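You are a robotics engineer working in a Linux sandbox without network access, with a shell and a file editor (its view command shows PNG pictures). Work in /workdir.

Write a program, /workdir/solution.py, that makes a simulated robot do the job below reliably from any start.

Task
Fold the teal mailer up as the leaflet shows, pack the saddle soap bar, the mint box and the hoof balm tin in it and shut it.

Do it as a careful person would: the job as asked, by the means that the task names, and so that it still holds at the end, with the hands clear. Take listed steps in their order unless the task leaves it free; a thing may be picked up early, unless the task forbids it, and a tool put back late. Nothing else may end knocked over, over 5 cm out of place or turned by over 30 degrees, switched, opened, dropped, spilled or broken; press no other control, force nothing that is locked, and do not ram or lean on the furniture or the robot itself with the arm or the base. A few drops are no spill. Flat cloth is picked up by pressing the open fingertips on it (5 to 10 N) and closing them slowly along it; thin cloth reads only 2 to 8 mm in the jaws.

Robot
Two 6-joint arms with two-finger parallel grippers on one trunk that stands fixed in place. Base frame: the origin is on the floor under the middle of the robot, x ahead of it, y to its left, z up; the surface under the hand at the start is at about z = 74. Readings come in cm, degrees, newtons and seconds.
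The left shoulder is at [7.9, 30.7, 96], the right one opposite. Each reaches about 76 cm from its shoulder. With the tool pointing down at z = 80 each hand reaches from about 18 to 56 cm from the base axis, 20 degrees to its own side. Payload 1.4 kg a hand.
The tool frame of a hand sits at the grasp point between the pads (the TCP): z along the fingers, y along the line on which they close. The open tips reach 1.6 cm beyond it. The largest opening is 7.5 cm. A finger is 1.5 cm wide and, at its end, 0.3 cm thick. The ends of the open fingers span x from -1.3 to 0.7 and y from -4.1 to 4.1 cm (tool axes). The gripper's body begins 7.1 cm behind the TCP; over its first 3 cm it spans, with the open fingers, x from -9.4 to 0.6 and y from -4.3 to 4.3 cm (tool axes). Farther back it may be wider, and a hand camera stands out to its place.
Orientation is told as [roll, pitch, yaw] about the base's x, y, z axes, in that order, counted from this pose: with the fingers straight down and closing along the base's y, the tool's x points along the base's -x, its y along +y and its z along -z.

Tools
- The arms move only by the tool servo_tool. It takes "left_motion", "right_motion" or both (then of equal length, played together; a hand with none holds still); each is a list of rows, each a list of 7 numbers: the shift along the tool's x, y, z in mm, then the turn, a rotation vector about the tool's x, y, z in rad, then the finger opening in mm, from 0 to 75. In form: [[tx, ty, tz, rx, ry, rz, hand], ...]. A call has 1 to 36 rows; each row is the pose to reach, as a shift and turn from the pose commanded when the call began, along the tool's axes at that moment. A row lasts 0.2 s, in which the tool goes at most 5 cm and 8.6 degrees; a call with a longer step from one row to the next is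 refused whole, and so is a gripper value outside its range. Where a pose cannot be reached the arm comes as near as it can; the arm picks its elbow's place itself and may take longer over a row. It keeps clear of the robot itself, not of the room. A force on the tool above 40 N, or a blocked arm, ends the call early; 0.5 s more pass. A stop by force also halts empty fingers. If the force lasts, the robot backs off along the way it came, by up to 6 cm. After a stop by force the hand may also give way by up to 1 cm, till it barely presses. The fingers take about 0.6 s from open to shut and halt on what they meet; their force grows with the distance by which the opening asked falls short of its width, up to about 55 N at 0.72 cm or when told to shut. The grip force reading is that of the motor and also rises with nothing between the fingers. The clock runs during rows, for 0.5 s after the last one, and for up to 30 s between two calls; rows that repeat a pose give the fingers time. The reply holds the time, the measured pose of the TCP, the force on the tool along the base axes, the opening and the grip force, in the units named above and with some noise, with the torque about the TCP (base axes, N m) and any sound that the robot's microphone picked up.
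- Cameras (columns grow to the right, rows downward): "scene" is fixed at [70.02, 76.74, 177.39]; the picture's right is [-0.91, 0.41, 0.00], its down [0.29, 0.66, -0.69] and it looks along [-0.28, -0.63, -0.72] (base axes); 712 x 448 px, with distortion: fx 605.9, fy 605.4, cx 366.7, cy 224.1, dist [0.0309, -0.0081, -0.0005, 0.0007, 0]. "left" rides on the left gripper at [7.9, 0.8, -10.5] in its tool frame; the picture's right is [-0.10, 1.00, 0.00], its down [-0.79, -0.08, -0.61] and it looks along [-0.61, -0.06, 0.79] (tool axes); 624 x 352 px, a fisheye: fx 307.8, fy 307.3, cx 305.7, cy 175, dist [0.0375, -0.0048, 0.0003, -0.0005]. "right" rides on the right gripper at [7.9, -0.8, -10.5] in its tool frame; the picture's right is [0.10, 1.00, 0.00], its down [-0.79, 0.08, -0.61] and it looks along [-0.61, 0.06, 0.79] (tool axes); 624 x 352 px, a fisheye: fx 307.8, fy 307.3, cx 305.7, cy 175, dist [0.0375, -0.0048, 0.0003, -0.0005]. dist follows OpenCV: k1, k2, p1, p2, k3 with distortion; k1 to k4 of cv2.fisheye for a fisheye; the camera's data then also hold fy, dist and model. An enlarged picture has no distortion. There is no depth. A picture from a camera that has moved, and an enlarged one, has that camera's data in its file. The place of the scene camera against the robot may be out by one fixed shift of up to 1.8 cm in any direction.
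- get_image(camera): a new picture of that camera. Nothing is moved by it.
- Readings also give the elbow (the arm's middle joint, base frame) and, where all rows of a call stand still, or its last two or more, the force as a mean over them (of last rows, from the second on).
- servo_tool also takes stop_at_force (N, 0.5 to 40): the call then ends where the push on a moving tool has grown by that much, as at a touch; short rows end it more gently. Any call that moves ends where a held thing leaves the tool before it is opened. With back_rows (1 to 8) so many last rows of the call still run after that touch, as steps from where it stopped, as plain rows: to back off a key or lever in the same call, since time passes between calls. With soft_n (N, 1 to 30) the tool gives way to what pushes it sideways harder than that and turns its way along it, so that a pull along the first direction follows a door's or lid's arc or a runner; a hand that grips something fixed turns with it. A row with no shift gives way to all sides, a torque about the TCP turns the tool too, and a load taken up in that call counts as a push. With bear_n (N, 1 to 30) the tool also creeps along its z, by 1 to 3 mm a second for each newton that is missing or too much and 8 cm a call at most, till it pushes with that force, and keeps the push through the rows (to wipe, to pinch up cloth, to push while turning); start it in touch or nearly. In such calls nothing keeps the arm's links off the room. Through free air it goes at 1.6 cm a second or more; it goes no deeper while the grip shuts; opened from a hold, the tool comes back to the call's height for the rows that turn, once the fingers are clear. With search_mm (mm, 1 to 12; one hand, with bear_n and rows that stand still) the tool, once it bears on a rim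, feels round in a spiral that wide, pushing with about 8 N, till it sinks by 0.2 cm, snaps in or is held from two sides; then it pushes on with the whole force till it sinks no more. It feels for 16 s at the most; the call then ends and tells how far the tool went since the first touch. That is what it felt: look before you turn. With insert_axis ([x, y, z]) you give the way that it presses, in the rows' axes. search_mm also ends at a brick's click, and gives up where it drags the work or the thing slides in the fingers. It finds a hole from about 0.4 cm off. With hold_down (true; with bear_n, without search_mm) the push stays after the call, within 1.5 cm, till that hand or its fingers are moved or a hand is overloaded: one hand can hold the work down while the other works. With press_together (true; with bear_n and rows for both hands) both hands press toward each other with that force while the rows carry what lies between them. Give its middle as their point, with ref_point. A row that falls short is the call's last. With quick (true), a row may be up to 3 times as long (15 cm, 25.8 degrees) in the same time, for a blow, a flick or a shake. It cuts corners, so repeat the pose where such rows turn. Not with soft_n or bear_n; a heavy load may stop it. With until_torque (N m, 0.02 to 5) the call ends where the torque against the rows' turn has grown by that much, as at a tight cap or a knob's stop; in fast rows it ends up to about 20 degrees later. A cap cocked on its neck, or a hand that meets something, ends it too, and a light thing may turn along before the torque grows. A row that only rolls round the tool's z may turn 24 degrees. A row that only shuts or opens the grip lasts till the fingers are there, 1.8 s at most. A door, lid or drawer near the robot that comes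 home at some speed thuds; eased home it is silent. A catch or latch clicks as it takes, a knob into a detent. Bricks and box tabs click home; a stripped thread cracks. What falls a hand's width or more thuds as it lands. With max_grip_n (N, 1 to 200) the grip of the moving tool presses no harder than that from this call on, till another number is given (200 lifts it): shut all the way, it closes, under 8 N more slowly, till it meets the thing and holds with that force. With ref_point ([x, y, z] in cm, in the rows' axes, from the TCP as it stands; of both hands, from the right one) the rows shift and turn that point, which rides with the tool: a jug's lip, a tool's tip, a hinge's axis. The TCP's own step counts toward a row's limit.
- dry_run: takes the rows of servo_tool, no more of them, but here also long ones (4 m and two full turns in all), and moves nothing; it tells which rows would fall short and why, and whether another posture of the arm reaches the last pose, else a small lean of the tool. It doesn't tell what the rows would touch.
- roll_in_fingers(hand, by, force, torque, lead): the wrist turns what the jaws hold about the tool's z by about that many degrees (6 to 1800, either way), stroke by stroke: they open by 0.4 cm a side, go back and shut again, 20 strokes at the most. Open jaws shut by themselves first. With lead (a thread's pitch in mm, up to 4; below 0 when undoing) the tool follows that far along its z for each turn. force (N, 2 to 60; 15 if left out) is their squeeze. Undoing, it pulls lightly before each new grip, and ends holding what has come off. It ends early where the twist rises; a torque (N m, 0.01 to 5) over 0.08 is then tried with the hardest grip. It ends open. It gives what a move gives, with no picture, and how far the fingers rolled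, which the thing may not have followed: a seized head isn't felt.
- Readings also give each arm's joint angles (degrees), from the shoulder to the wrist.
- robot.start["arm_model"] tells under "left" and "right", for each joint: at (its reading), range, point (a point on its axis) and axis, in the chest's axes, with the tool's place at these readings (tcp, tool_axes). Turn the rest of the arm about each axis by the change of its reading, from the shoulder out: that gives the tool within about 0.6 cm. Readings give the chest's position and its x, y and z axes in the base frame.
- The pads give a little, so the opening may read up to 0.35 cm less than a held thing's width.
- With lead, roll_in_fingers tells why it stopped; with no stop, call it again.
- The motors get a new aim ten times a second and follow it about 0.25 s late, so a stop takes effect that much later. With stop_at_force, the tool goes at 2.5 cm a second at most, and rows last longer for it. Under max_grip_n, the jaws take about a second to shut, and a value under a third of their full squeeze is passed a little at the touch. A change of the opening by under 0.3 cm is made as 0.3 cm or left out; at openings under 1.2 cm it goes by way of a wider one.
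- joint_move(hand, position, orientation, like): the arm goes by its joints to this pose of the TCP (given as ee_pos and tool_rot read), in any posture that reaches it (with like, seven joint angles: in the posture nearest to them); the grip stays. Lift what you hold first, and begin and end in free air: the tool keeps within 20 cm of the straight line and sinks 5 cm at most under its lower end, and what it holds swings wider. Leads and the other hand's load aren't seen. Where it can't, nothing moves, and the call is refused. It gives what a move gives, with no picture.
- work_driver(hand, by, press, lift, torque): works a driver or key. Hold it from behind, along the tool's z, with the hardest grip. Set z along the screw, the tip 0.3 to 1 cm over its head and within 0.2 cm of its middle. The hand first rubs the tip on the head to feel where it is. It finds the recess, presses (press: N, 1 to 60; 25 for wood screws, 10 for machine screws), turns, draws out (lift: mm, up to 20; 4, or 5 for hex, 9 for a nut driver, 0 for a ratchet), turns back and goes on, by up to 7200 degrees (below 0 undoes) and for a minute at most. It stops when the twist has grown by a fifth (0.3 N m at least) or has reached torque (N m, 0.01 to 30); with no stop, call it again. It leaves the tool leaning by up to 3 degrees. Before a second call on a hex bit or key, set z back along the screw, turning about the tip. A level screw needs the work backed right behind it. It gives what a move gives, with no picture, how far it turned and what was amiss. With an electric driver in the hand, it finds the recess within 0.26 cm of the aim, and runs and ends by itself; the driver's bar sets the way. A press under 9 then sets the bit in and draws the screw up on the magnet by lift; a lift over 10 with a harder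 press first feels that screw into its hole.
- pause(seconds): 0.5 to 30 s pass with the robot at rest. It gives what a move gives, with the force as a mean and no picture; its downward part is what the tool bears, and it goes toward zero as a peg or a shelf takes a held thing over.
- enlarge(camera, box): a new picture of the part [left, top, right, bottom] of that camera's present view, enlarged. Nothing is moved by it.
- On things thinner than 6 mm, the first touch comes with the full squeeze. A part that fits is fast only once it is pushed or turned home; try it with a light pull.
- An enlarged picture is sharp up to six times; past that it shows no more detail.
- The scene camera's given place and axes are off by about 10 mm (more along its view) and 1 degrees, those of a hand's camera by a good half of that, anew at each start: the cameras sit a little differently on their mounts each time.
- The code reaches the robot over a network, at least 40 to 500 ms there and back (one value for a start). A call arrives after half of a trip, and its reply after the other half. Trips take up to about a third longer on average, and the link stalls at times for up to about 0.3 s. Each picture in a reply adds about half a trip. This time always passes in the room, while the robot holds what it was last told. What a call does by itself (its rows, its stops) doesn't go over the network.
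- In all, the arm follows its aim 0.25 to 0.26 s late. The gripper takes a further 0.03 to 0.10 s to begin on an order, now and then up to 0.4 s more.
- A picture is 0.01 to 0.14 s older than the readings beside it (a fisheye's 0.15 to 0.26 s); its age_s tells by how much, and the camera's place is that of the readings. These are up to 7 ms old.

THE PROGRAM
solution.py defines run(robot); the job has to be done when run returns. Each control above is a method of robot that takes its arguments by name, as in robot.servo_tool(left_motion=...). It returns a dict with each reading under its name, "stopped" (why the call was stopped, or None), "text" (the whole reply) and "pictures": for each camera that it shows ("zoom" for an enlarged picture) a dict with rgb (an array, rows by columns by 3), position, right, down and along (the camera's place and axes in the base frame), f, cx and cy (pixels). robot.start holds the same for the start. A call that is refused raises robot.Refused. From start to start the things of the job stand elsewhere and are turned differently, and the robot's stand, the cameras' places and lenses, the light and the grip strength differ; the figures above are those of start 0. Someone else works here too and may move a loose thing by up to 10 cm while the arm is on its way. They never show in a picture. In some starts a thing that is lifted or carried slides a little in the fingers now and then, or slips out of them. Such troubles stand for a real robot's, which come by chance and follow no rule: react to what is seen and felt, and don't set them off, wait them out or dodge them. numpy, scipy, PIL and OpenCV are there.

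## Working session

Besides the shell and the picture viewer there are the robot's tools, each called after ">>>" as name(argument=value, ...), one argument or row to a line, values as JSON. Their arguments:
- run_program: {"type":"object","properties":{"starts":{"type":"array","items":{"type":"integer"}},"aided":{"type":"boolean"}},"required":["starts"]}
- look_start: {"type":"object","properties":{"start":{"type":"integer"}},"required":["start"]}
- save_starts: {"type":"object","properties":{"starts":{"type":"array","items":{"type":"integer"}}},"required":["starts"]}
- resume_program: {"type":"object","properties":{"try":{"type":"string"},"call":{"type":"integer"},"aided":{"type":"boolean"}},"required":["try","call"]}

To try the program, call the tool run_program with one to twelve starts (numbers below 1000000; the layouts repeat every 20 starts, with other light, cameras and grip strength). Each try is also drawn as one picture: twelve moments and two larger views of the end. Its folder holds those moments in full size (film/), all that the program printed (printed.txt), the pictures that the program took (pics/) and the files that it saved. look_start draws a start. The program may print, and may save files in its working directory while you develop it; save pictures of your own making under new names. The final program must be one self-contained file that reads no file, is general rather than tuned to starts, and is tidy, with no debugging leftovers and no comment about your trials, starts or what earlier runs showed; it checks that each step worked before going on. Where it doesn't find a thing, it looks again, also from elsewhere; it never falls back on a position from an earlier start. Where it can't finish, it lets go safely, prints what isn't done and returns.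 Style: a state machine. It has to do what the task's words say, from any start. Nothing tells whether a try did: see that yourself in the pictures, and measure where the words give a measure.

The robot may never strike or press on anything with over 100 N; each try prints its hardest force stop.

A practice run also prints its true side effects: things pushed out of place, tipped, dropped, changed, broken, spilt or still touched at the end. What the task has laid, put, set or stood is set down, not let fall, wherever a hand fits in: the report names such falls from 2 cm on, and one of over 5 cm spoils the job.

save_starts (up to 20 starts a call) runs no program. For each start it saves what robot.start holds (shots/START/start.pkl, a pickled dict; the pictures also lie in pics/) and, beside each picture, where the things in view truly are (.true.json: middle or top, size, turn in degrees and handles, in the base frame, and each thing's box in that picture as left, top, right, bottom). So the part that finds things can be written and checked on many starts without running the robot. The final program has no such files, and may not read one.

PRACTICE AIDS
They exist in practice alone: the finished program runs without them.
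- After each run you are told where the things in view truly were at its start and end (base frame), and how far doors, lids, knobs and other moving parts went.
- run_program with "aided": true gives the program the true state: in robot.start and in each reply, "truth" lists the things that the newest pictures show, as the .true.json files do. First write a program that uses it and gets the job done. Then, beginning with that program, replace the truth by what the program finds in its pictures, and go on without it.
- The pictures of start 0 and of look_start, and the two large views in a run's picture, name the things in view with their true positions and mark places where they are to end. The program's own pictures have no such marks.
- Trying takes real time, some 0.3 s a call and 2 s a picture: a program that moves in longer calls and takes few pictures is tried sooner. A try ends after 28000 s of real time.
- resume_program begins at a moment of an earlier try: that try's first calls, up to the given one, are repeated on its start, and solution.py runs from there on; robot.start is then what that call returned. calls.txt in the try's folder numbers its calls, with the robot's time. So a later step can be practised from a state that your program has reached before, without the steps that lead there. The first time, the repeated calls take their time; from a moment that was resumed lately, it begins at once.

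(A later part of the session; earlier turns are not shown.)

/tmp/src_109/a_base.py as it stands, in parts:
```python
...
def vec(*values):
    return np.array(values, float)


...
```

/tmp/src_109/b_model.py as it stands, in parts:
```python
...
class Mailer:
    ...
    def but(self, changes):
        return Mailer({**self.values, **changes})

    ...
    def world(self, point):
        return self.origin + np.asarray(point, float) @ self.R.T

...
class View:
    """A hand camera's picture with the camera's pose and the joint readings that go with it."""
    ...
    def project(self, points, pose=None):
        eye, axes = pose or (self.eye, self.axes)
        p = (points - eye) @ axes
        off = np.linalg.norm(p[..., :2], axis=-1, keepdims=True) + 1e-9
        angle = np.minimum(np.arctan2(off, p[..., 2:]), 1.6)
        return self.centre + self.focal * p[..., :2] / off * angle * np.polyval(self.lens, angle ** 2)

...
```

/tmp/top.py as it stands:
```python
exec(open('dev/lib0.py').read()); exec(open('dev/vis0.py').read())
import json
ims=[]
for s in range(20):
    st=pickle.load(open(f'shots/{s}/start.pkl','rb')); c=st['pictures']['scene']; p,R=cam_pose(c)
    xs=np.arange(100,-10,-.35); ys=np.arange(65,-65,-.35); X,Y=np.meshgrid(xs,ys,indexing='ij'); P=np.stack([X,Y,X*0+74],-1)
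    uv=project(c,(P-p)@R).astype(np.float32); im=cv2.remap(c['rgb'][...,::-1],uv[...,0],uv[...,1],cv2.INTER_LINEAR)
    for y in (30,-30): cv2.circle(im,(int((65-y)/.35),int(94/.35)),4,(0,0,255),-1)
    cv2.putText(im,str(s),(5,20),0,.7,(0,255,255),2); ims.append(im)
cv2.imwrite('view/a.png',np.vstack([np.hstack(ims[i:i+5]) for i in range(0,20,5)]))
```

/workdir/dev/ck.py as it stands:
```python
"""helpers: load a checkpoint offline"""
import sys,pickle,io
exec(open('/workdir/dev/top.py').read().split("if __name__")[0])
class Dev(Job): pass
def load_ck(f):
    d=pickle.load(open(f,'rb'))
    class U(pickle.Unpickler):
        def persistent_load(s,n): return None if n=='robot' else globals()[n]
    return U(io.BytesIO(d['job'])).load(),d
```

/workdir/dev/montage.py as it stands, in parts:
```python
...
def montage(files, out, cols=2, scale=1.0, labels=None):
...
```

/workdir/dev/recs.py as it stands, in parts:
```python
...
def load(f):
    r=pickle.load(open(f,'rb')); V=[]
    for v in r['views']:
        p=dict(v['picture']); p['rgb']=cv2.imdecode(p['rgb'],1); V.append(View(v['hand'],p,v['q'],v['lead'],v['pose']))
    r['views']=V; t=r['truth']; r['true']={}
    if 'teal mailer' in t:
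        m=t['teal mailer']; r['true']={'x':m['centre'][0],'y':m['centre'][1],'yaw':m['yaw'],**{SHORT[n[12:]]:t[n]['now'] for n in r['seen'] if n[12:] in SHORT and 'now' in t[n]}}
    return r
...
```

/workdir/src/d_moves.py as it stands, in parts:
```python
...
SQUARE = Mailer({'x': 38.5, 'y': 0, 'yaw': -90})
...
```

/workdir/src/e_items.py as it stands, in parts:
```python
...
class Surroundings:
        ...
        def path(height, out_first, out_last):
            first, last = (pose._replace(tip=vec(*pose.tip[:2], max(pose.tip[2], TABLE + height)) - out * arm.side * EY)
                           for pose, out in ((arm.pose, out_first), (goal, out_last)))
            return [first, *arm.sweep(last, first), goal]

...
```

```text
truly, at the start (base frame, cm): teal mailer middle [38.8, -2.6, 74.1], turned -107.0 degrees; saddle soap bar middle [60.5, 23.1, 74.9], turned -99.0 degrees; teal mailer inside top [39.2, -2.7, 74.3], turned -107.0 degrees; mint box middle [33.8, 27.1, 74.8], turned 114.0 degrees; hoof balm tin middle [32.7, -38.5, 74.9], turned -66.0 degrees; teal mailer left front ear middle [34.3, 10.5, 74.1], turned to -0.0 degrees (shut 90.0, open 0.0); teal mailer left outer wall middle [42.4, 9.3, 74.1], turned to -0.0 degrees (shut 90.0, open 0.0); teal mailer left wall top middle [43.4, 12.7, 74.1], turned to -0.0 degrees (shut 90.0, open 0.0); teal mailer front wall middle [30.9, -0.2, 74.1], turned to 0.0 degrees (shut 90.0, open 0.0); teal mailer left inner wall middle [44.4, 15.9, 74.1], turned to -0.0 degrees (shut 90.0, open 0.0); teal mailer right front ear middle [27.7, -11.0, 74.1], turned to -0.0 degrees (shut 90.0, open 0.0); teal mailer left back ear middle [49.9, 5.8, 74.1], turned to 0.0 degrees (shut 90.0, open 0.0); teal mailer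 right outer wall middle [35.1, -14.6, 74.1], turned to -0.0 degrees (shut 90.0, open 0.0); teal mailer right wall top middle [34.1, -17.9, 74.1], turned to -0.0 degrees (shut 90.0, open 0.0); teal mailer right inner wall middle [33.1, -21.2, 74.1], turned to -0.0 degrees (shut 90.0, open 0.0); teal mailer back wall middle [46.7, -5.1, 74.1], turned to -0.0 degrees (shut 90.0, open 0.0)
truly, at the end (base frame, cm): teal mailer middle [46.5, 1.3, 74.1], turned -83.0 degrees; saddle soap bar middle [45.4, 6.5, 75.2], turned 8.0 degrees; teal mailer inside top [46.9, 1.4, 74.3], turned -83.0 degrees; mint box middle [46.5, 2.2, 75.1], turned -173.0 degrees; hoof balm tin middle [45.4, -2.7, 75.2], turned 80.0 degrees; teal mailer left lid wing middle [45.1, 9.3, 81.4], turned to 92.2 degrees (shut 90.0, open 0.0); teal mailer left wall top middle [45.4, 10.3, 80.5], turned to 80.5 degrees (shut 90.0, open 0.0); teal mailer right lid wing middle [47.1, -6.9, 81.4], turned to 89.0 degrees (shut 90.0, open 0.0); teal mailer tuck flap middle [40.7, 0.6, 85.3], turned to 52.9 degrees (shut 90.0, open 0.0); teal mailer right wall top middle [47.6, -7.6, 80.5], turned to 80.5 degrees (shut 90.0, open 0.0); teal mailer left outer wall middle [45.3, 10.6, 77.3], turned to 89.6 degrees (shut 90.0, open 0.0); teal mailer right outer wall middle [47.6, -8.0, 77.3], turned to 89.6 degrees (shut 90.0, open 0.0); teal mailer right inner wall middle [47.6, -7.3, 77.5], turned to 98.7 degrees (shut 90.0, open 0.0); teal mailer lid middle [47.4, 1.4, 83.3], turned to 53.7 degrees (shut 90.0, open 0.0); teal mailer front wall middle [41.4, 0.7, 77.3], turned to 90.8 degrees (shut 90.0, open 0.0); teal mailer back wall middle [51.5, 1.9, 77.3], turned to 91.2 degrees (shut 90.0, open 0.0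)
truly, parts that move: teal mailer left front ear turns from 90 (shut) to 0 (open) degrees: -0 at the start, -50.6 to 172 on the way, 89.5 at the end; teal mailer left outer wall turns from 90 (shut) to 0 (open) degrees: -0 at the start, -0 to 90.5 on the way, 89.6 at the end; teal mailer left wall top turns from 90 (shut) to 0 (open) degrees: -0 at the start, -0 to 99.5 on the way, 80.5 at the end; teal mailer front wall turns from 90 (shut) to 0 (open) degrees: 0 at the start, 0 to 152.8 on the way, 90.8 at the end; teal mailer left inner wall turns from 90 (shut) to 0 (open) degrees: -0 at the start, -0 to 104.1 on the way, 98.7 at the end; teal mailer right front ear turns from 90 (shut) to 0 (open) degrees: -0 at the start, -50.6 to 172 on the way, 89.5 at the end; teal mailer left back ear turns from 90 (shut) to 0 (open) degrees: 0 at the start, -62.5 to 145.7 on the way, 89.5 at the end; teal mailer right outer wall turns from 90 (shut) to 0 (open) degrees: -0 at the start, -0 to 90.7 on the way, 89.6 at the end

start 50: the program ran to its end; ended at 1144 s after 438 calls; force stops 0; side effects: none; picture: runs/113_start50/film.png
truly, at the start (base frame, cm): teal mailer middle [37.2, 0.3, 74.1], turned -128.0 degrees; saddle soap bar middle [48.9, 30.4, 74.9], turned 56.0 degrees; teal mailer inside top [37.5, 0.1, 74.3], turned -128.0 degrees; mint box middle [59.9, 27.3, 74.8], turned 177.0 degrees; hoof balm tin middle [60.9, -21.6, 74.9], turned 68.0 degrees; teal mailer right outer wall middle [29.5, -9.5, 74.1], turned to -0.0 degrees (shut 90.0, open 0.0); teal mailer right back ear middle [36.7, -13.5, 74.1], turned to 0.0 degrees (shut 90.0, open 0.0); teal mailer right wall top middle [27.3, -12.2, 74.1], turned to -0.0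 degrees (shut 90.0, open 0.0); teal mailer right inner wall middle [25.2, -14.9, 74.1], turned to -0.0 degrees (shut 90.0, open 0.0); teal mailer right front ear middle [23.8, -3.4, 74.1], turned to -0.0 degrees (shut 90.0, open 0.0); teal mailer back wall middle [43.8, -4.8, 74.1], turned to -0.0 degrees (shut 90.0, open 0.0); teal mailer right lid wing middle [43.6, -18.1, 74.1], turned to 0.0 degrees (shut 90.0, open 0.0); teal mailer front wall middle [30.7, 5.5, 74.1], turned to 0.0 degrees (shut 90.0, open 0.0); teal mailer lid middle [50.1, -9.8, 74.1], turned to -0.0 degrees (shut 90.0, open 0.0); teal mailer left back ear middle [50.6, 4.1, 74.1], turned to 0.0 degrees (shut 90.0, open 0.0); teal mailer left outer wall middle [45.0, 10.2, 74.1], turned to -0.0 degrees (shut 90.0, open 0.0)
truly, at the end (base frame, cm): teal mailer right wall top middle [40.5, -7.0, 80.5], turned to 80.3 degrees (shut 90.0, open 0.0); teal mailer left wall top middle [39.9, 11.0, 80.5], turned to 80.5 degrees (shut 90.0, open 0.0); teal mailer right lid wing middle [40.7, -6.2, 77.9], turned to 89.1 degrees (shut 90.0, open 0.0); teal mailer right outer wall middle [40.6, -7.3, 77.3], turned to 89.6 degrees (shut 90.0, open 0.0); teal mailer right inner wall middle [40.5, -6.6, 77.5], turned to 99.0 degrees (shut 90.0, open 0.0); teal mailer left lid wing middle [40.1, 10.2, 77.9], turned to 91.1 degrees (shut 90.0, open 0.0); teal mailer left outer wall middle [39.9, 11.4, 77.3], turned to 89.6 degrees (shut 90.0, open 0.0); teal mailer left inner wall middle [39.9, 10.6, 77.5], turned to 98.8 degrees (shut 90.0, open 0.0); teal mailer lid middle [40.3, 2.0, 80.2], turned to 91.3 degrees (shut 90.0, open 0.0); teal mailer front wall middle [35.0, 1.8, 77.3], turned to 89.2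 degrees (shut 90.0, open 0.0); mailer leaflet middle [80.5, -2.7, 87.3], turned -94.0 degrees
truly, parts that move: teal mailer right outer wall turns from 90 (shut) to 0 (open) degrees: -0 at the start, -0 to 90.5 on the way, 89.6 at the end; teal mailer right back ear turns from 90 (shut) to 0 (open) degrees: 0 at the start, -69.1 to 159.3 on the way, 89.5 at the end; teal mailer right wall top turns from 90 (shut) to 0 (open) degrees: -0 at the start, -0 to 99.5 on the way, 80.3 at the end; teal mailer right inner wall turns from 90 (shut) to 0 (open) degrees: -0 at the start, -0 to 107.2 on the way, 99 at the end; teal mailer right front ear turns from 90 (shut) to 0 (open) degrees: -0 at the start, -55.5 to 165.2 on the way, 89.5 at the end; teal mailer back wall turns from 90 (shut) to 0 (open) degrees: -0 at the start, -0.1 to 158.4 on the way, 91.2 at the end; teal mailer right lid wing turns from 90 (shut) to 0 (open) degrees: 0 at the start, 0 to 172 on the way, 89.1 at the end; teal mailer front wall turns from 90 (shut) to 0 (open) degrees: 0 at the start, 0 to 154.2 on the way, 89.2 at the end

start 51: the program ran to its end; ended at 1147 s after 433 calls; force stops 0; side effects: none; picture: runs/113_start51/film.png
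truly, at the start (base frame, cm): teal mailer middle [31.3, 6.3, 74.1], turned -56.0 degrees; saddle soap bar middle [34.2, 30.8, 74.9], turned 131.0 degrees; teal mailer inside top [31.7, 6.5, 74.3], turned -56.0 degrees; mint box middle [54.5, 30.1, 74.8], turned 165.0 degrees; hoof balm tin middle [41.6, -27.8, 74.9], turned -82.0 degrees; teal mailer left back ear middle [31.9, 20.2, 74.1], turned to 0.0 degrees (shut 90.0, open 0.0); teal mailer left lid wing middle [39.2, 24.2, 74.1], turned to 0.0 degrees (shut 90.0, open 0.0); teal mailer left wall top middle [22.5, 19.6, 74.1], turned to -0.0 degrees (shut 90.0, open 0.0); teal mailer left outer wall middle [24.4, 16.7, 74.1], turned to -0.0 degrees (shut 90.0, open 0.0); teal mailer left inner wall middle [20.6, 22.4, 74.1], turned to -0.0 degrees (shut 90.0, open 0.0); teal mailer right front ear middle [30.8, -7.6, 74.1], turned to -0.0 degrees (shut 90.0, open 0.0); teal mailer back wall middle [38.3, 10.9, 74.1], turned to -0.0 degrees (shut 90.0, open 0.0); teal mailer front wall middle [24.5, 1.7, 74.1], turned to 0.0 degrees (shut 90.0, open 0.0); teal mailer lid middle [45.0, 15.5, 74.1], turned to -0.0 degrees (shut 90.0, open 0.0); teal mailer right outer wall middle [38.3, -4.1, 74.1], turned to -0.0 degrees (shut 90.0, open 0.0); teal mailer left front ear middle [18.3, 11.2, 74.1], turned to -0.0 degrees (shut 90.0, open 0.0)
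truly, at the end (base frame, cm): teal mailer right wall top middle [37.9, -9.4, 80.5], turned to 80.2 degrees (shut 90.0, open 0.0); teal mailer left wall top middle [38.3, 8.7, 80.5], turned to 82.1 degrees (shut 90.0, open 0.0); teal mailer right outer wall middle [37.9, -9.7, 77.3], turned to 89.6 degrees (shut 90.0, open 0.0); teal mailer left lid wing middle [38.5, 7.8, 77.9], turned to 91.3 degrees (shut 90.0, open 0.0); teal mailer left outer wall middle [38.3, 9.0, 77.3], turned to 89.6 degrees (shut 90.0, open 0.0); teal mailer right inner wall middle [37.9, -9.0, 77.5], turned to 99.0 degrees (shut 90.0, open 0.0); teal mailer left inner wall middle [38.3, 8.3, 77.5], turned to 97.1 degrees (shut 90.0, open 0.0); teal mailer lid middle [38.2, -0.4, 80.2], turned to 91.4 degrees (shut 90.0, open 0.0); teal mailer front wall middle [32.9, -0.2, 77.3], turned to 89.2 degrees (shut 90.0, open 0.0); teal mailer back wall middle [43.2, -0.5, 77.3], turned to 91.2 degrees (shut 90.0, open 0.0); mailer leaflet middle [73.5, 5.6, 87.3], turned -87.0 degrees
truly, parts that move: teal mailer left back ear turns from 90 (shut) to 0 (open) degrees: 0 at the start, -43.5 to 159.3 on the way, 89.5 at the end; teal mailer left lid wing turns from 90 (shut) to 0 (open) degrees: 0 at the start, 0 to 158.3 on the way, 91.3 at the end; teal mailer left wall top turns from 90 (shut) to 0 (open) degrees: -0 at the start, -0 to 99.4 on the way, 82.1 at the end; teal mailer left outer wall turns from 90 (shut) to 0 (open) degrees: -0 at the start, -0 to 90.5 on the way, 89.6 at the end; teal mailer left inner wall turns from 90 (shut) to 0 (open) degrees: -0 at the start, -0 to 103.2 on the way, 97.1 at the end; teal mailer right front ear turns from 90 (shut) to 0 (open) degrees: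 -0 at the start, -38.1 to 172 on the way, 89.5 at the end; teal mailer back wall turns from 90 (shut) to 0 (open) degrees: -0 at the start, -0.2 to 151 on the way, 91.2 at the end; teal mailer front wall turns from 90 (shut) to 0 (open) degrees: 0 at the start, 0 to 149.5 on the way, 89.2 at the end
```

```bash
cd /workdir
cat > dev/lg.sh <<'E'
#!/bin/bash
# lg.sh RUN_startN [from] [to]: compact log
awk -v a=${2:-0} -v b=${3:-9999} '/^[0-9]+ t[0-9]+ /{n=$1} n>=a && n<=b' /workdir/runs/$1/log.txt | sed "s/ \['.*//; s/ \[\".*//; s/[lr][fb]e=\(89\|9[01]\) //g; s/[lr][oti]=90 //g; s/front=\(89\|9[01]\) //; s/back=\(89\|9[01]\) //; s/ [lr]t+[6-9] [lr]i-[6-9]//g; s/  */ /g; s/; the commanded pose is now the measured one//" | cut -c1-${W:-200}
E
chmod +x dev/lg.sh; dev/lg.sh 113_start40 130 | grep -v find | head -90
```

```text
138 t316 shift
 saw a0.90 M(38.8,3.5,-91) front=21 back=34 lfe=4 li=3 rw=8 | [ 0.24 -0.04 -0.65] 
145 t337 back_wall
 saw a0.95 M(39.1,2.8,-94) front=20 back=87 lid=-40 lfe=5 lbe=-38 li=3 rfe=4 rbe=-39 rw=7 | [ 0.2 -0.02 -0.94] 
162 t391 front_wall
 saw a0.94 M(39.4,2.8,-94) front=85 back=87 lid=-42 lfe=-9 lbe=-37 lt=3 li=3 rfe=-9 rbe=-38 rw=7 | [ 0.29 -0. 0.05] 
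175 t437 ears left
 saw a0.85 M(39.9,2.7,-95) front=85 back=80 lid=-43 lfe=97 lbe=97 rfe=-9 rbe=-37 rw=7 ro=-3 ri=4 | [ 0.29 -0.18 -0.28] 
195 t500 shift
 saw a0.87 M(39.4,3.7,-90) front=85 back=79 lid=-44 lfe=97 lbe=97 rfe=-9 rbe=-34 rw=6 ri=4 | [ 0.36 -0.06 -0.1 ] 
205 t524 ears right
 saw a0.86 M(39.8,3.8,-90) front=86 back=66 lid=-45 lfe=98 lbe=97 rfe=97 rw=5 ri=3 | [ 0.33 -0.01 -0.69] 
225 t588 side right
 ! 231 stopped in row 8 (right hand): the arm was blocked []
side right - stopped in row 8 (right hand): the arm was blocked
232 t612 look
 saw a0.87 M(40.2,3.7,-90) front=86 back=68 lid=-45 lfe=98 lbe=97 li=4 rfe=97 rw=5 ri=3 | [ 0.4 -0.12 -0.47] 
235 t618 side right
 ! 258 stopped in row 8 (right hand): the held thing left the tool
 ! 260 None
 saw a0.83 M(40.8,4.1,-89) front=88 lid=-45 lfe=99 lbe=97 li=4 rw=5 | [ 0.33 -0.12 -0.16]
264 t698 shift
 saw a0.82 M(39.0,3.8,-91) lid=-45 lfe=98 lbe=98 li=5 rw=6 | [ 0.35 0.01 -0.21]
274 t722 side left
 ! 294 stopped in row 8 (left hand): the held thing left the tool
 saw a0.82 M(39.5,3.4,-92) lid=-45 lfe=92 lo=92 rw=5 | [ 0.36 -0.02 -0.39] lt+13 li-12
300 t794 lock left
 ! 304 None
 saw a0.81 M(39.4,3.4,-92) lid=-46 lfe=92 lo=92 rw=5 | [ 0.29 -0.01 -0.37]
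308 t813 pack saddle soap bar
pack saddle soap bar - the saddle soap bar could not be taken
362 t982 look
 saw a0.21 M(35.2,-5.7,-108) front=71 back=31 lid=-55 tuck=-13 lfe=92 lw=-7 lo=92 rw=8 | [ 3.09 -0.69 -16.39] front-18 back-58
 saw a0.16 M(38.6,-3.7,-185) front=35 back=40 lid=-63 tuck=70 lfe=92 lo=92 | [ 6.48 1.35 -93.53] front-54 back-49 rw-7
 saw a0.33 M(34.8,-5.1,-91) front=88 back=72 lid=-101 tuck=12 lfe=92 lw=-28 lo=92 rw=-28 | [ 2.64 -0.1 0.71] back-18 rw-35
 saw a0.10 M(39.3,-5.5,-13) front=39 back=32 lid=108 tuck=116 lfe=92 lw=125 lo=92 rw=115 | [ 7.12 -0.47 78.78] front-50 back-57 rw+109
 saw a0.16 M(35.6,-4.5,-94) front=78 back=54 lid=-85 lfe=92 lw=-41 lo=92 rw=-30 | [ 3.47 0.57 -2.63] front-11 back-35 rw-37
 saw a0.16 M(35.6,-4.5,-94) front=78 back=54 lid=-85 lfe=92 lw=-41 lo=92 rw=-30 | [ 3.47 0.57 -2.63] front-11 back-35 rw-37
look - the mailer is not to be made out
372 t1062 look
 saw a0.15 M(34.6,-3.9,-110) front=78 back=34 lid=-56 tuck=-13 lfe=92 lw=-12 lo=92 rw=3 | [ 2.5 1.16 -18.48] front-12 back-55
 saw a0.11 M(40.1,-4.1,-206) front=101 back=42 lid=-54 tuck=115 lfe=92 lw=-15 lo=92 rw=124 | [ 7.95 0.97 -114.88] front+11 back-48
 saw a0.38 M(34.7,-5.1,-91) back=73 lid=-102 tuck=13 lfe=92 lw=-28 lo=92 rw=-11 | [ 2.55 -0.03 0.53] back-17 rw-18
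 saw a0.11 M(40.1,-7.2,-19) front=52 back=24 lid=123 tuck=115 lfe=92 lw=85 lo=92 rw=120 | [ 7.98 -2.17 71.87] front-37 back-66 rw+113
 saw a0.25 M(34.4,-4.7,-92) back=65 lid=-92 tuck=4 lfe=92 lw=-37 lo=92 rw=-14 | [ 2.25 0.33 -0.87] back-24 rw-21
 saw a0.25 M(34.4,-4.7,-92) back=65 lid=-92 tuck=4 lfe=92 lw=-37 lo=92 rw=-14 | [ 2.25 0.33 -0.87] back-24 rw-21
look - the mailer is not to be made out
382 t1139 look
 saw a0.16 M(35.2,-5.5,-106) front=73 back=33 lid=-57 tuck=-11 lfe=92 lw=-10 lo=92 rw=7 | [ 3.1 -0.5 -14.66] front-17 back-57
 saw a0.18 M(38.6,-4.1,-183) front=36 back=31 lid=-44 tuck=76 lfe=92 lw=-5 lo=92 rw=67 | [ 6.44 0.94 -91.55] front-54 back-58
 saw a0.35 M(34.7,-5.1,-91) back=73 lid=-103 tuck=15 lfe=92 lw=-27 lo=92 rw=-12 | [ 2.59 -0.04 0.63] back-16 rw-19
 saw a0.10 M(39.5,-7.8,-24) front=72 back=17 lid=121 tuck=89 lfe=92 lw=-16 lo=92 rw=120 | [ 7.36 -2.81 67.39] front-18 back-72 rw+113
 saw a0.26 M(34.6,-5.2,-91) back=59 lid=-86 lfe=92 lw=-35 lo=92 rw=-29 | [ 2.48 -0.14 0.65] back-30 rw-35
 saw a0.26 M(34.6,-5.2,-91) back=59 lid=-86 lfe=92 lw=-35 lo=92 rw=-29 | [ 2.48 -0.14 0.65] back-30 rw-35
look - the mailer is not to be made out
392 t1213 look
 saw a0.22 M(35.0,-5.7,-108) front=73 back=27 lid=-49 tuck=-17 lfe=92 lw=-6 lo=92 rw=4 | [ 2.83 -0.62 -16.19] front-16 back-62
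 saw a0.12 M(39.0,-3.7,-191) front=41 back=36 lid=-49 tuck=95 lfe=92 lw=-15 lo=92 rw=98 | [ 6.86 1.31 -99.63] front-49 back-54
 saw a0.32 M(34.7,-5.1,-91) back=70 lid=-100 tuck=13 lfe=92 lw=-27 lo=92 rw=-16 | [ 2.58 -0.11 0.7 ] back-19 rw-23
 saw a0.10 M(39.8,-5.5,-13) front=39 back=48 lid=125 tuck=55 lfe=92 lw=115 lo=92 rw=30 | [ 7.63 -0.47 78.73] front-51 back-42 rw+24
 saw a0.22 M(34.6,-4.7,-92) front=86 back=61 lid=-87 lfe=92 lw=-41 lo=92 rw=-25 | [ 2.48 0.32 -0.3 ] back-29 rw-32
 saw a0.22 M(34.6,-4.7,-92) front=86 back=61 lid=-87 lfe=92 lw=-41 lo=92 rw=-25 | [ 2.48 0.32 -0.3 ] back-29 rw-32
look - the mailer is not to be made out
402 t1291 look
 saw a0.18 M(35.3,-5.5,-103) front=75 back=29 lid=-51 tuck=-16 lfe=92 lw=-10 lo=92 | [ 3.2 -0.43 -11.25] front-15 back-60
 saw a0.12 M(39.0,-3.5,-191) front=41 back=36 lid=-49 tuck=90 lfe=92 lw=-15 lo=92 rw=98 | [ 6.9 1.5 -99.85] front-48 back-53
 saw a0.35 M(34.7,-5.5,-91) front=88 back=70 lid=-99 tuck=11 lfe=92 lw=-31 lo=92 rw=-28 | [ 2.6 -0.43 0.63] back-20 rw-34
 saw a0.14 M(40.5,-6.0,-6) front=47 back=27 lid=153 tuck=15 lfe=92 lw=-47 lo=92 rw=21 | [ 8.36 -0.98 85.4 ] front-42 back-62 rw+14
 saw a0.29 M(34.6,-5.0,-91) back=72 lid=-101 tuck=12 lfe=92 lw=-30 lo=92 rw=-15 | [2.44 0. 0.37] back-18 rw-21
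 saw a0.29 M(34.6,-5.0,-91) back=72 lid=-101 tuck=12 lfe=92 lw=-30 lo=92 rw=-15 | [2.44 0. 0.37] back-18 rw-21
look - the mailer is not to be made out
412 t1365 look
 saw a0.18 M(34.8,-4.0,-113) front=73 back=27 lid=-49 tuck=-15 lfe=92 lw=-8 lo=92 rw=9 | [ 2.62 1.06 -22.06] front-17 back-62
 saw a0.12 M(40.2,-4.1,-207) front=101 back=34 lid=-43 tuck=109 lfe=92 lw=-25 lo=92 rw=128 | [ 8.06 0.93 -115.55] front+12 back-56
 saw a0.29 M(34.7,-5.4,-91) back=64 lid=-94 tuck=9 lfe=92 lw=-37 lo=92 rw=-27 | [ 2.56 -0.39 0.48] back-25 rw-34
 saw a0.16 M(40.0,-7.4,-16) front=50 back=18 lid=119 tuck=93 lfe=92 lw=125 lo=92 rw=120 | [ 7.84 -2.32 75.1 ] front-39 back-71 rw+114
 saw a0.22 M(36.4,-4.7,-92) front=69 back=28 lid=-51 tuck=-23 lfe=92 lw=-36 lo=92 rw=-43 | [ 4.3 0.34 -0.36] front-20 back-62 rw-50
 saw a0.22 M(36.4,-4.7,-92) front=69 back=28 lid=-51 tuck=-23 lfe=92 lw=-36 lo=92 rw=-43 | [ 4.3 0.34 -0.36] front-20 back-62 rw-50
look - the mailer is not to be made out
422 t1442 look
 saw a0.18 M(35.6,-5.8,-109) front=69 back=33 lid=-58 tuck=-15 lfe=92 lw=-8 lo=92 rw=9 | [ 3.43 -0.77 -17.17] front-21 back-57
 saw a0.13 M(39.0,-3.4,-190) front=40 back=34 lid=-42 tuck=106 lfe=92 lw=-30 lo=92 rw=95 | [ 6.89 1.66 -99.11] front-50 back-56
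 saw a0.30 M(34.8,-5.3,-91) front=88 back=64 lid=-90 lfe=92 lw=-35 lo=92 rw=-29 | [ 2.64 -0.24 0.65] back-26 rw-35
 saw a0.13 M(40.5,-5.6,-6) front=43 back=27 lid=137 tuck=90 lfe=92 lw=-45 lo=92 rw=45 | [ 8.33 -0.52 85.4 ] front-47 back-63 rw+38
 saw a0.25 M(34.5,-4.8,-92) back=74 lid=-98 lfe=92 lw=-34 lo=92 rw=-19 | [ 2.35 0.26 -1.04] back-16 rw-26
 saw a0.25 M(34.5,-4.8,-92) back=74 lid=-98 lfe=92 lw=-34 lo=92 rw=-19 | [ 2.35 0.26 -1.04] back-16 rw-26
look - the mailer is not to be made out
432 t1519 look
 saw a0.21 M(35.2,-6.2,-106) front=73 back=28 lid=-50 tuck=-19 lfe=92 lw=-6 lo=92 | [ 3.08 -1.16 -14.53] front-16 back-62
 saw a0.19 M(38.6,-3.7,-185) front=35 back=26 lid=-36 tuck=55 lfe=92 lw=-5 lo=92 rw=70 | [ 6.42 1.3 -93.56] front-55 back-64
```

```bash
cd /workdir; dev/lg.sh 113_start40 0 137 | cut -c1-130; dev/lg.sh 113_start40 308 308; sed -n '308,362p' runs/113_start40/calls.txt | awk '{printf "%s:%s:%s ",$1,$2,substr($4,1,1)}'; echo; ls runs/113_start40/pics | grep png | awk -F_ '$1>=345 && $1<=440' | tr '\n' ' '; python3 - <<'E'
import pickle,glob
for f in sorted(glob.glob('/workdir/runs/113_start40/rec_3[0-6]*')):
    d=pickle.load(open(f,'rb')); print(f[-18:],{k.split()[-2]:(v['centre'],v.get('yaw')) for k,v in d['truth'].items() if k in('teal mailer','saddle soap bar') and k in d['seen']})
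E
```

```text
0 t0 survey
 cal 7 of 10 M(23.4,-10.0,-130) off [ 0.08 -0.35 -2.58]
 find soap [63.5 6.75] 32 f0.82 err [ 0.8 -1.95]
 find mint [43. 11.05] 120 f0.86 err [ 0.9 -1.35]
 find balm [ 25. -45.15] 0 f0.81 err [-1. -0.75]
 places M(38.5,0.0,-90) M(38.5,4.0,-90) right
16 t24 park saddle soap bar
 find soap [54.6 13.75] 32 f0.91 err [ 1.3 -1.55]
 find soap [54.9 13.85] 31 f0.92 err [ 1.6 -1.45]
 find soap [54.85 13.65] 30 f0.94 err [ 1.55 -1.65]
 ! 29 stopped in row 1 (left hand): the held thing left the tool
park saddle soap bar - stopped in row 1 (left hand): the held thing left the tool
31 t69 look
 saw a0.84 M(23.5,-10.1,-130) | [ 0.08 -0.04 -0.01] 
34 t74 park mint box
 find mint [43.2 11.05] 120 f0.91 err [ 1.1 -1.35]
 find mint [43.35 11.05] 120 f0.91 err [ 1.25 -1.35]
 find mint [51.4 23.25] 172 f0.91 err [ 1.5 -1.65]
48 t108 shift
 saw a0.90 M(36.7,-1.7,-98) | [ 0.23 -0.55 0.06] 
59 t138 shift
 saw a0.86 M(38.4,-0.3,-92) | [ 0.28 -0.76 0.52] 
66 t158 calibrate
 cal 18 of 18 M(38.3,-0.7,-92) off [ 0.35 -1.54 -2.34]
 saw a0.87 M(38.4,-0.7,-92) | [ 0.03 -0.01 -0.09] 
109 t239 crease
 saw a0.92 M(38.6,-0.1,-94) front=19 back=36 lfe=4 rw=9 | [ 0.13 -0.08 -0.03] 
308 t813 pack saddle soap bar
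 find soap [53.1 14.75] 22 f0.55 err [ 1.2 -2.05]
 find soap [53.1 14.75] 22 f0.55 err [ 1.2 -2.05]
 find soap [53.2 14.55] 22 f0.62 err [ 1.3 -2.25]
 find soap [53.35 7.7 ] 20 f0.42 err [ 0.85 -2.3 ]
 find soap None
 find soap None
 find soap [55.15 6.9 ] 104 f0.29 err [ 2.65 -3.1 ]
 find soap [55.1 6.9] 106 f0.34 err [ 2.6 -3.1]
 find soap [58.15 18.75] 22 f0.84 err [ 1.35 -2.55]
 find soap [53.1 7.65] 20 f0.88 err [ 0.7 -2.25]
 find soap [53.25 13.7 ] 20 f0.87 err [ 0.95 -2.2 ]
 find soap [54.2 12.55] 20 f0.48 err [ 1. -2.25]
 find soap [54.25 12.55] 21 f0.82 err [ 1.05 -2.25]
 find soap [51.35 7.8 ] 21 f0.77 err [ 0.35 -1.9 ]
 find soap [53.1 7.75] 20 f0.88 err [ 0.6 -2.35]
pack saddle soap bar - the saddle soap bar could not be taken
308:813.4:g 309:819.6:s 310:823.2:s 311:823.3:g 312:823.6:g 313:829.3:s 314:829.4:g 315:829.5:g 316:834.1:s 317:834.2:g 318:834.4:g 319:841.1:s 320:844.9:s 321:850.7:s 322:850.9:g 323:857.3:s 324:857.5:g 325:857.7:g 326:863.2:s 327:863.3:g 328:863.5:g 329:867.9:s 330:868.0:g 331:868.1:g 332:874.3:s 333:874.4:g 334:874.6:g 335:881.7:s 336:885.3:s 337:892.5:s 338:892.6:g 339:897.2:s 340:900.8:s 341:908.1:s 342:908.2:g 343:914.1:s 344:917.7:s 345:923.5:s 346:923.6:g 347:929.5:s 348:933.1:s 349:939.1:s 350:939.2:g 351:945.5:s 352:945.6:g 353:945.7:g 354:953.7:s 355:957.4:s 356:963.0:s 357:963.1:g 358:969.6:s 359:973.3:s 360:979.1:s 361:979.2:g 362:982.0:s 
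348_left.png 349_right.png 357_left.png 358_right.png 361_left.png 362_right.png 364_left.png 365_right.png 367_left.png 368_right.png 372_left.png 375_left.png 376_right.png 378_left.png 379_right.png 381_left.png 382_right.png 384_left.png 385_right.png 389_left.png 394_left.png 398_left.png 402_left.png 404_left.png 405_right.png 410_left.png 414_left.png 417_left.png 418_right.png 420_left.png 421_right.png 424_left.png 425_right.png 428_left.png 429_right.png 431_left.png 432_right.png 435_left.png 436_right.png 439_left.png 440_right.png 0/rec_300_look.pkl {'teal': ([38.8, 5.0, 74.1], -89.0), 'soap': ([51.9, 16.8, 74.9], -155.0)}
0/rec_308_look.pkl {'teal': ([38.8, 5.0, 74.1], -89.0), 'soap': ([51.9, 16.8, 74.9], -155.0)}
/rec_312_finds.pkl {'teal': ([38.8, 5.0, 74.1], -89.0), 'soap': ([51.9, 16.8, 74.9], -155.0)}
/rec_315_finds.pkl {'teal': ([38.8, 5.0, 74.1], -89.0), 'soap': ([51.9, 16.8, 74.9], -155.0)}
/rec_318_finds.pkl {'teal': ([38.8, 5.0, 74.1], -89.0), 'soap': ([51.9, 16.8, 74.9], -155.0)}
/rec_322_finds.pkl {'teal': ([34.7, -0.2, 78.2], -91.0), 'soap': ([52.5, 10.0, 74.9], -157.0)}
/rec_325_finds.pkl {'teal': ([34.7, -0.2, 78.2], -91.0), 'soap': ([52.5, 10.0, 74.9], -157.0)}
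/rec_328_finds.pkl {'teal': ([34.7, -0.2, 78.2], -91.0), 'soap': ([52.5, 10.0, 74.9], -157.0)}
/rec_331_finds.pkl {'teal': ([34.7, -0.2, 78.2], -91.0), 'soap': ([52.5, 10.0, 74.9], -157.0)}
/rec_334_finds.pkl {'teal': ([34.7, -0.2, 78.2], -91.0), 'soap': ([52.5, 10.0, 74.9], -157.0)}
/rec_338_finds.pkl {'teal': ([34.9, -0.1, 78.3], -90.0), 'soap': ([56.8, 21.3, 74.9], -156.0)}
/rec_342_finds.pkl {'teal': ([32.8, -2.3, 78.3], -88.0), 'soap': ([52.4, 9.9, 74.9], -157.0)}
/rec_346_finds.pkl {'teal': ([32.9, -2.3, 78.3], -89.0), 'soap': ([52.3, 15.9, 74.9], -156.0)}
/rec_350_finds.pkl {'teal': ([32.8, -2.5, 78.3], -88.0), 'soap': ([53.2, 14.8, 74.9], -158.0)}
/rec_353_finds.pkl {'teal': ([32.8, -2.5, 78.3], -88.0), 'soap': ([53.2, 14.8, 74.9], -158.0)}
/rec_357_finds.pkl {'teal': ([31.8, -3.5, 78.3], -89.0), 'soap': ([51.0, 9.7, 74.9], -158.0)}
/rec_361_finds.pkl {'teal': ([31.8, -3.5, 78.3], -89.0), 'soap': ([52.5, 10.1, 74.9], -158.0)}
0/rec_365_look.pkl {'teal': ([31.8, -3.5, 78.3], -89.0), 'soap': ([52.5, 10.1, 74.9], -158.0)}
0/rec_368_look.pkl {'teal': ([31.8, -3.5, 78.3], -89.0), 'soap': ([52.5, 10.1, 74.9], -158.0)}
```

```bash
cd /workdir; W=170 dev/lg.sh 113_start44 100 420 | grep -v " find " | head -90
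```

```text
106 t256 back_wall
 saw a0.95 M(36.8,-0.1,-95) front=19 back=88 lid=-40 lfe=4 lbe=-44 lt=4 li=-3 rfe=4 rbe=-44 rw=9 | [ 0.04 -0. -0.3 ] 
123 t314 shift
 saw a0.94 M(38.6,0.1,-92) front=20 back=87 lid=-41 lfe=4 lbe=-43 lt=4 rfe=3 rbe=-43 rw=10 | [-0.04 -0.02 0.19] 
133 t341 front_wall
 saw a0.93 M(38.8,0.0,-92) front=87 back=88 lid=-42 lfe=-16 lbe=-42 lt=5 rfe=-16 rbe=-42 rw=9 ri=4 | [ 0.06 -0.05 0.41] 
146 t390 ears left
 saw a0.81 M(39.4,-0.1,-93) front=87 back=81 lid=-43 lfe=99 lbe=95 lt=4 rfe=-17 rbe=-40 rw=9 ro=-3 ri=5 | [ 0.16 -0.09 0.12] 
166 t456 ears right
 saw a0.80 M(40.1,-0.0,-92) front=88 back=68 lid=-45 lfe=99 lbe=94 rfe=104 rbe=88 rw=7 ri=5 | [ 0.1 -0.1 0.29] 
186 t523 side right
 ! 209 stopped in row 7 (right hand): the held thing left the tool
 saw a0.76 M(41.1,0.3,-92) front=88 lid=-46 lfe=99 lbe=95 li=3 rw=8 ro=92 rt=91 | [ 0.13 -0.06 0.27] rt+21 ri-19
215 t611 shift
 saw a0.78 M(39.4,-0.1,-91) front=88 lid=-46 lfe=99 lbe=94 li=4 rw=8 ro=92 rt=92 | [ 0.06 -0.05 0.03] rt+22 ri-19
225 t639 lock right
 saw a0.85 M(39.4,-0.1,-91) front=88 lid=-46 lfe=99 lbe=94 li=4 rw=8 ro=92 rt=93 | [ 0.04 -0.08 0.07] rt+23 ri-18
236 t668 lock right
 saw a0.79 M(39.4,-0.1,-91) front=88 lid=-46 lfe=101 lbe=94 li=4 rw=8 ro=92 rt=93 | [0.04 0.02 0.02] rt+23 ri-17
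247 t697 side left
 ! 264 stopped in row 1 (left hand): the held thing left the tool
 saw a0.69 M(40.2,-0.9,-91) front=88 lid=-47 lo=91 rw=8 ro=92 rt=93 | [ 0.07 -0.14 0.71] lt+10 li-9 ro+42 rt+39 ri+28
273 t775 lock left
 ! 276 None
 saw a0.65 M(40.2,-1.2,-91) front=88 lid=-47 lo=91 rw=11 ro=92 rt=93 | [ 0.01 -0.49 0.92] ro+42 rt+39 ri+28
281 t797 pack saddle soap bar
 saw a0.76 M(40.7,-0.8,-92) front=85 back=94 lid=-51 lo=91 rw=7 ro=92 rt=93 | [ 0.56 -0.09 0.39] back+5 rt+39 ri+28
 saw a0.66 M(40.1,-0.9,-92) front=88 lid=-47 lo=91 rw=12 ro=92 rt=93 | [-0.01 -0.41 1.15] ro+42 rt+39 ri+28
308 t861 pack mint box
 saw a0.74 M(40.5,-0.6,-93) front=86 back=93 lid=-50 lo=91 rw=8 ro=92 rt=93 | [ 0.45 -0.11 0.43] rt+39 ri+28
 saw a0.63 M(40.1,-0.9,-92) front=88 lid=-46 lo=91 rw=11 ro=92 rt=93 | [-0. -0.4 1.1] ro+42 rt+39 ri+28
332 t931 pack hoof balm tin
 saw a0.71 M(40.1,-1.0,-92) front=87 lid=-46 lw=-3 lo=91 rw=11 ro=92 rt=93 | [ 0.07 -0.32 0.08] rbe+7 ro+55 rt+37 ri+27
 saw a0.66 M(40.0,-1.0,-93) front=87 lid=-46 lo=91 rw=9 ro=92 rt=93 | [ 0.08 -0.17 0.38] rbe+7 ro+54 rt+37 ri+27
357 t995 tuck
 saw a0.69 M(40.1,-1.2,-94) lid=-8 tuck=83 lw=98 lo=91 rw=7 ro=92 rt=93 | [ 0.15 -0.24 0.19] ro+52 rt+37 ri+27
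393 t1098 wing right
 saw a0.57 M(40.2,-1.1,-93) lid=-20 tuck=84 lw=99 lo=91 rw=86 ro=92 rt=93 | [ 0.08 -0.24 -0.15] ro+49 rt+35 ri+26
411 t1146 wing right
 saw a0.56 M(40.3,-1.2,-92) lid=-21 tuck=84 lw=99 lo=91 rw=100 ro=92 rt=93 | [ 0.14 -0.27 0.65] ro+49 rt+35 ri+27
```

```bash
cd /workdir; W=170 dev/lg.sh 113_start49 290 | grep -v " find " | head -60
```

```text
297 t882 pack hoof balm tin
 saw a0.80 M(39.7,-1.5,-91) lid=-51 tuck=-3 rw=10 | [ 0.14 -0.18 0.57] lt+10 rt+10 ri-9
 saw a0.78 M(39.4,-1.5,-92) lid=-49 rw=10 | [ 0.07 -0.12 0.2 ] lt+10 li-9 rt+10 ri-9
322 t954 tuck
 saw a0.76 M(40.6,-1.1,-92) lid=-5 tuck=66 rw=94 | [ 0.17 -0.08 -0.07] lt+10 li-9 rt+10 ri-9
358 t1062 shift
 saw a0.72 M(39.3,-0.3,-91) lid=-5 tuck=66 rw=95 | [ 0.12 -0.07 0.25] lt+10 li-9 rt+10 ri-9
368 t1088 wing left
 saw a0.73 M(39.5,-0.4,-92) lid=-17 tuck=67 lw=94 rw=96 | [ 0.17 -0.2 0.64] lt+10 li-9 rt+10 ri-9
387 t1141 square_wing right
 saw a0.77 M(39.6,-0.2,-92) lid=-17 tuck=67 lw=97 rw=89 | [0.21 0.04 0.83] lt+10 li-9 rt+10 ri-9
396 t1165 square_wing left
 saw a0.75 M(39.6,-0.4,-92) lid=-19 tuck=67 lw=94 rw=90 | [ 0.19 -0.13 0.74] lt+10 li-9 rt+10 ri-9
405 t1189 close
 saw a0.77 M(41.3,0.0,-90) lid=53 tuck=56 lw=94 rw=94 | [ 0.07 -0.07 0.44] lt+10 li-9 rt+10 ri-9
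419 t1237 close
 saw a0.79 M(43.1,0.1,-88) back=92 lid=53 tuck=57 lw=94 rw=90 | [ 0.15 -0.13 0.26] lt+10 li-9 rt+10 ri-9
433 t1280 close
 saw a0.77 M(44.8,0.4,-87) back=92 lid=52 tuck=57 lw=93 rw=88 | [ 0.08 -0.09 0.11] lt+10 li-9 rt+10 ri-9
447 t1321 close
 saw a0.80 M(46.3,0.6,-84) back=92 lid=53 tuck=56 lw=93 rw=93 | [ 0.18 -0.1 0.54] lt+10 li-9 rt+10 ri-9
Not done: close and what follows it.
end 461 t1364
```

```bash
cd /workdir; python3 - <<'E'
import pickle,glob
for f in sorted(glob.glob('/workdir/runs/113_start44/rec_[12]*look*'))[3:12]:
    d=pickle.load(open(f,'rb')); print(f[-12:-9],{''.join(w[0] for w in k.split()[2:]):round(v['now']) for k,v in d['truth'].items() if 'now' in v and k in d['seen'] and ('right' in k or 'wall' in k and 'left' not in k)})
E
ls runs/113_start44/pics | grep png | awk -F_ '$1>=200 && $1<=320' | tr '\n' ' '; cat > dev/rv.py <<'E'
"""rv.py out cols scale crop rec... : montage of the views in recs, cropped round the mailer"""
exec(open('/workdir/dev/ck.py').read())
sys.path.insert(0,'/workdir/dev'); from montage import montage
def unpack(v):
    p=dict(v['picture']); p['rgb']=cv2.imdecode(p['rgb'],1); return View(v['hand'],p,v['q'],v['lead'],v['pose'])
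if __name__=='__main__':
    out,cols,scale,half=sys.argv[1],int(sys.argv[2]),float(sys.argv[3]),int(sys.argv[4]); ims=[];L=[]
    for f in sys.argv[5:]:
        d=pickle.load(open(f,'rb')); m=SQUARE.but(d['mailer'])
        for v in map(unpack,d['views'][:2]):
            c=np.ravel(v.project(m.world(vec(0,0,3))[None])[0])[:2]; im=cv2.getRectSubPix(np.ascontiguousarray(v.rgb[...,::-1]).astype(np.uint8),(2*half,2*half),(float(c[0]),float(c[1])))
            ims.append(cv2.resize(im,None,fx=scale,fy=scale,interpolation=cv2.INTER_CUBIC)); L.append(f[-12:-9]+v.hand)
    montage(ims,out,cols,1,L)
E
python3 dev/rv.py /tmp/a.png 2 2.5 105 runs/113_start44/rec_{186,215,247}_look.pkl
```

```text
146 {'rbe': -40, 'rlw': 8, 'row': 0, 'rwt': 0, 'riw': 0, 'rfe': -17}
166 {'rlw': 8, 'row': 0, 'rwt': 0, 'riw': 0, 'rfe': -17}
186 {'rbe': 86, 'rlw': 8, 'row': 0, 'rwt': 0, 'riw': 0, 'rfe': 100}
215 {'rbe': 90, 'rlw': 8, 'row': 90, 'rwt': 70, 'riw': 109, 'rfe': 90}
225 {'rbe': 90, 'rlw': 8, 'row': 90, 'rwt': 70, 'riw': 109, 'rfe': 90}
236 {'rbe': 90, 'rlw': 8, 'row': 90, 'rwt': 70, 'riw': 108, 'rfe': 90}
247 {'rbe': 90, 'rlw': 8, 'row': 90, 'rwt': 70, 'riw': 107, 'rfe': 90}
273 {'rbe': 86, 'rlw': 8, 'row': 50, 'rwt': 54, 'riw': 62, 'rfe': 89}
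281 {'rbe': 86, 'rlw': 8, 'row': 50, 'rwt': 54, 'riw': 62, 'rfe': 89}
204_left.png 205_right.png 226_left.png 227_right.png 258_left.png 259_right.png 269_left.png 270_right.png 281_left.png 282_right.png 292_left.png 293_right.png 320_left.png 
```

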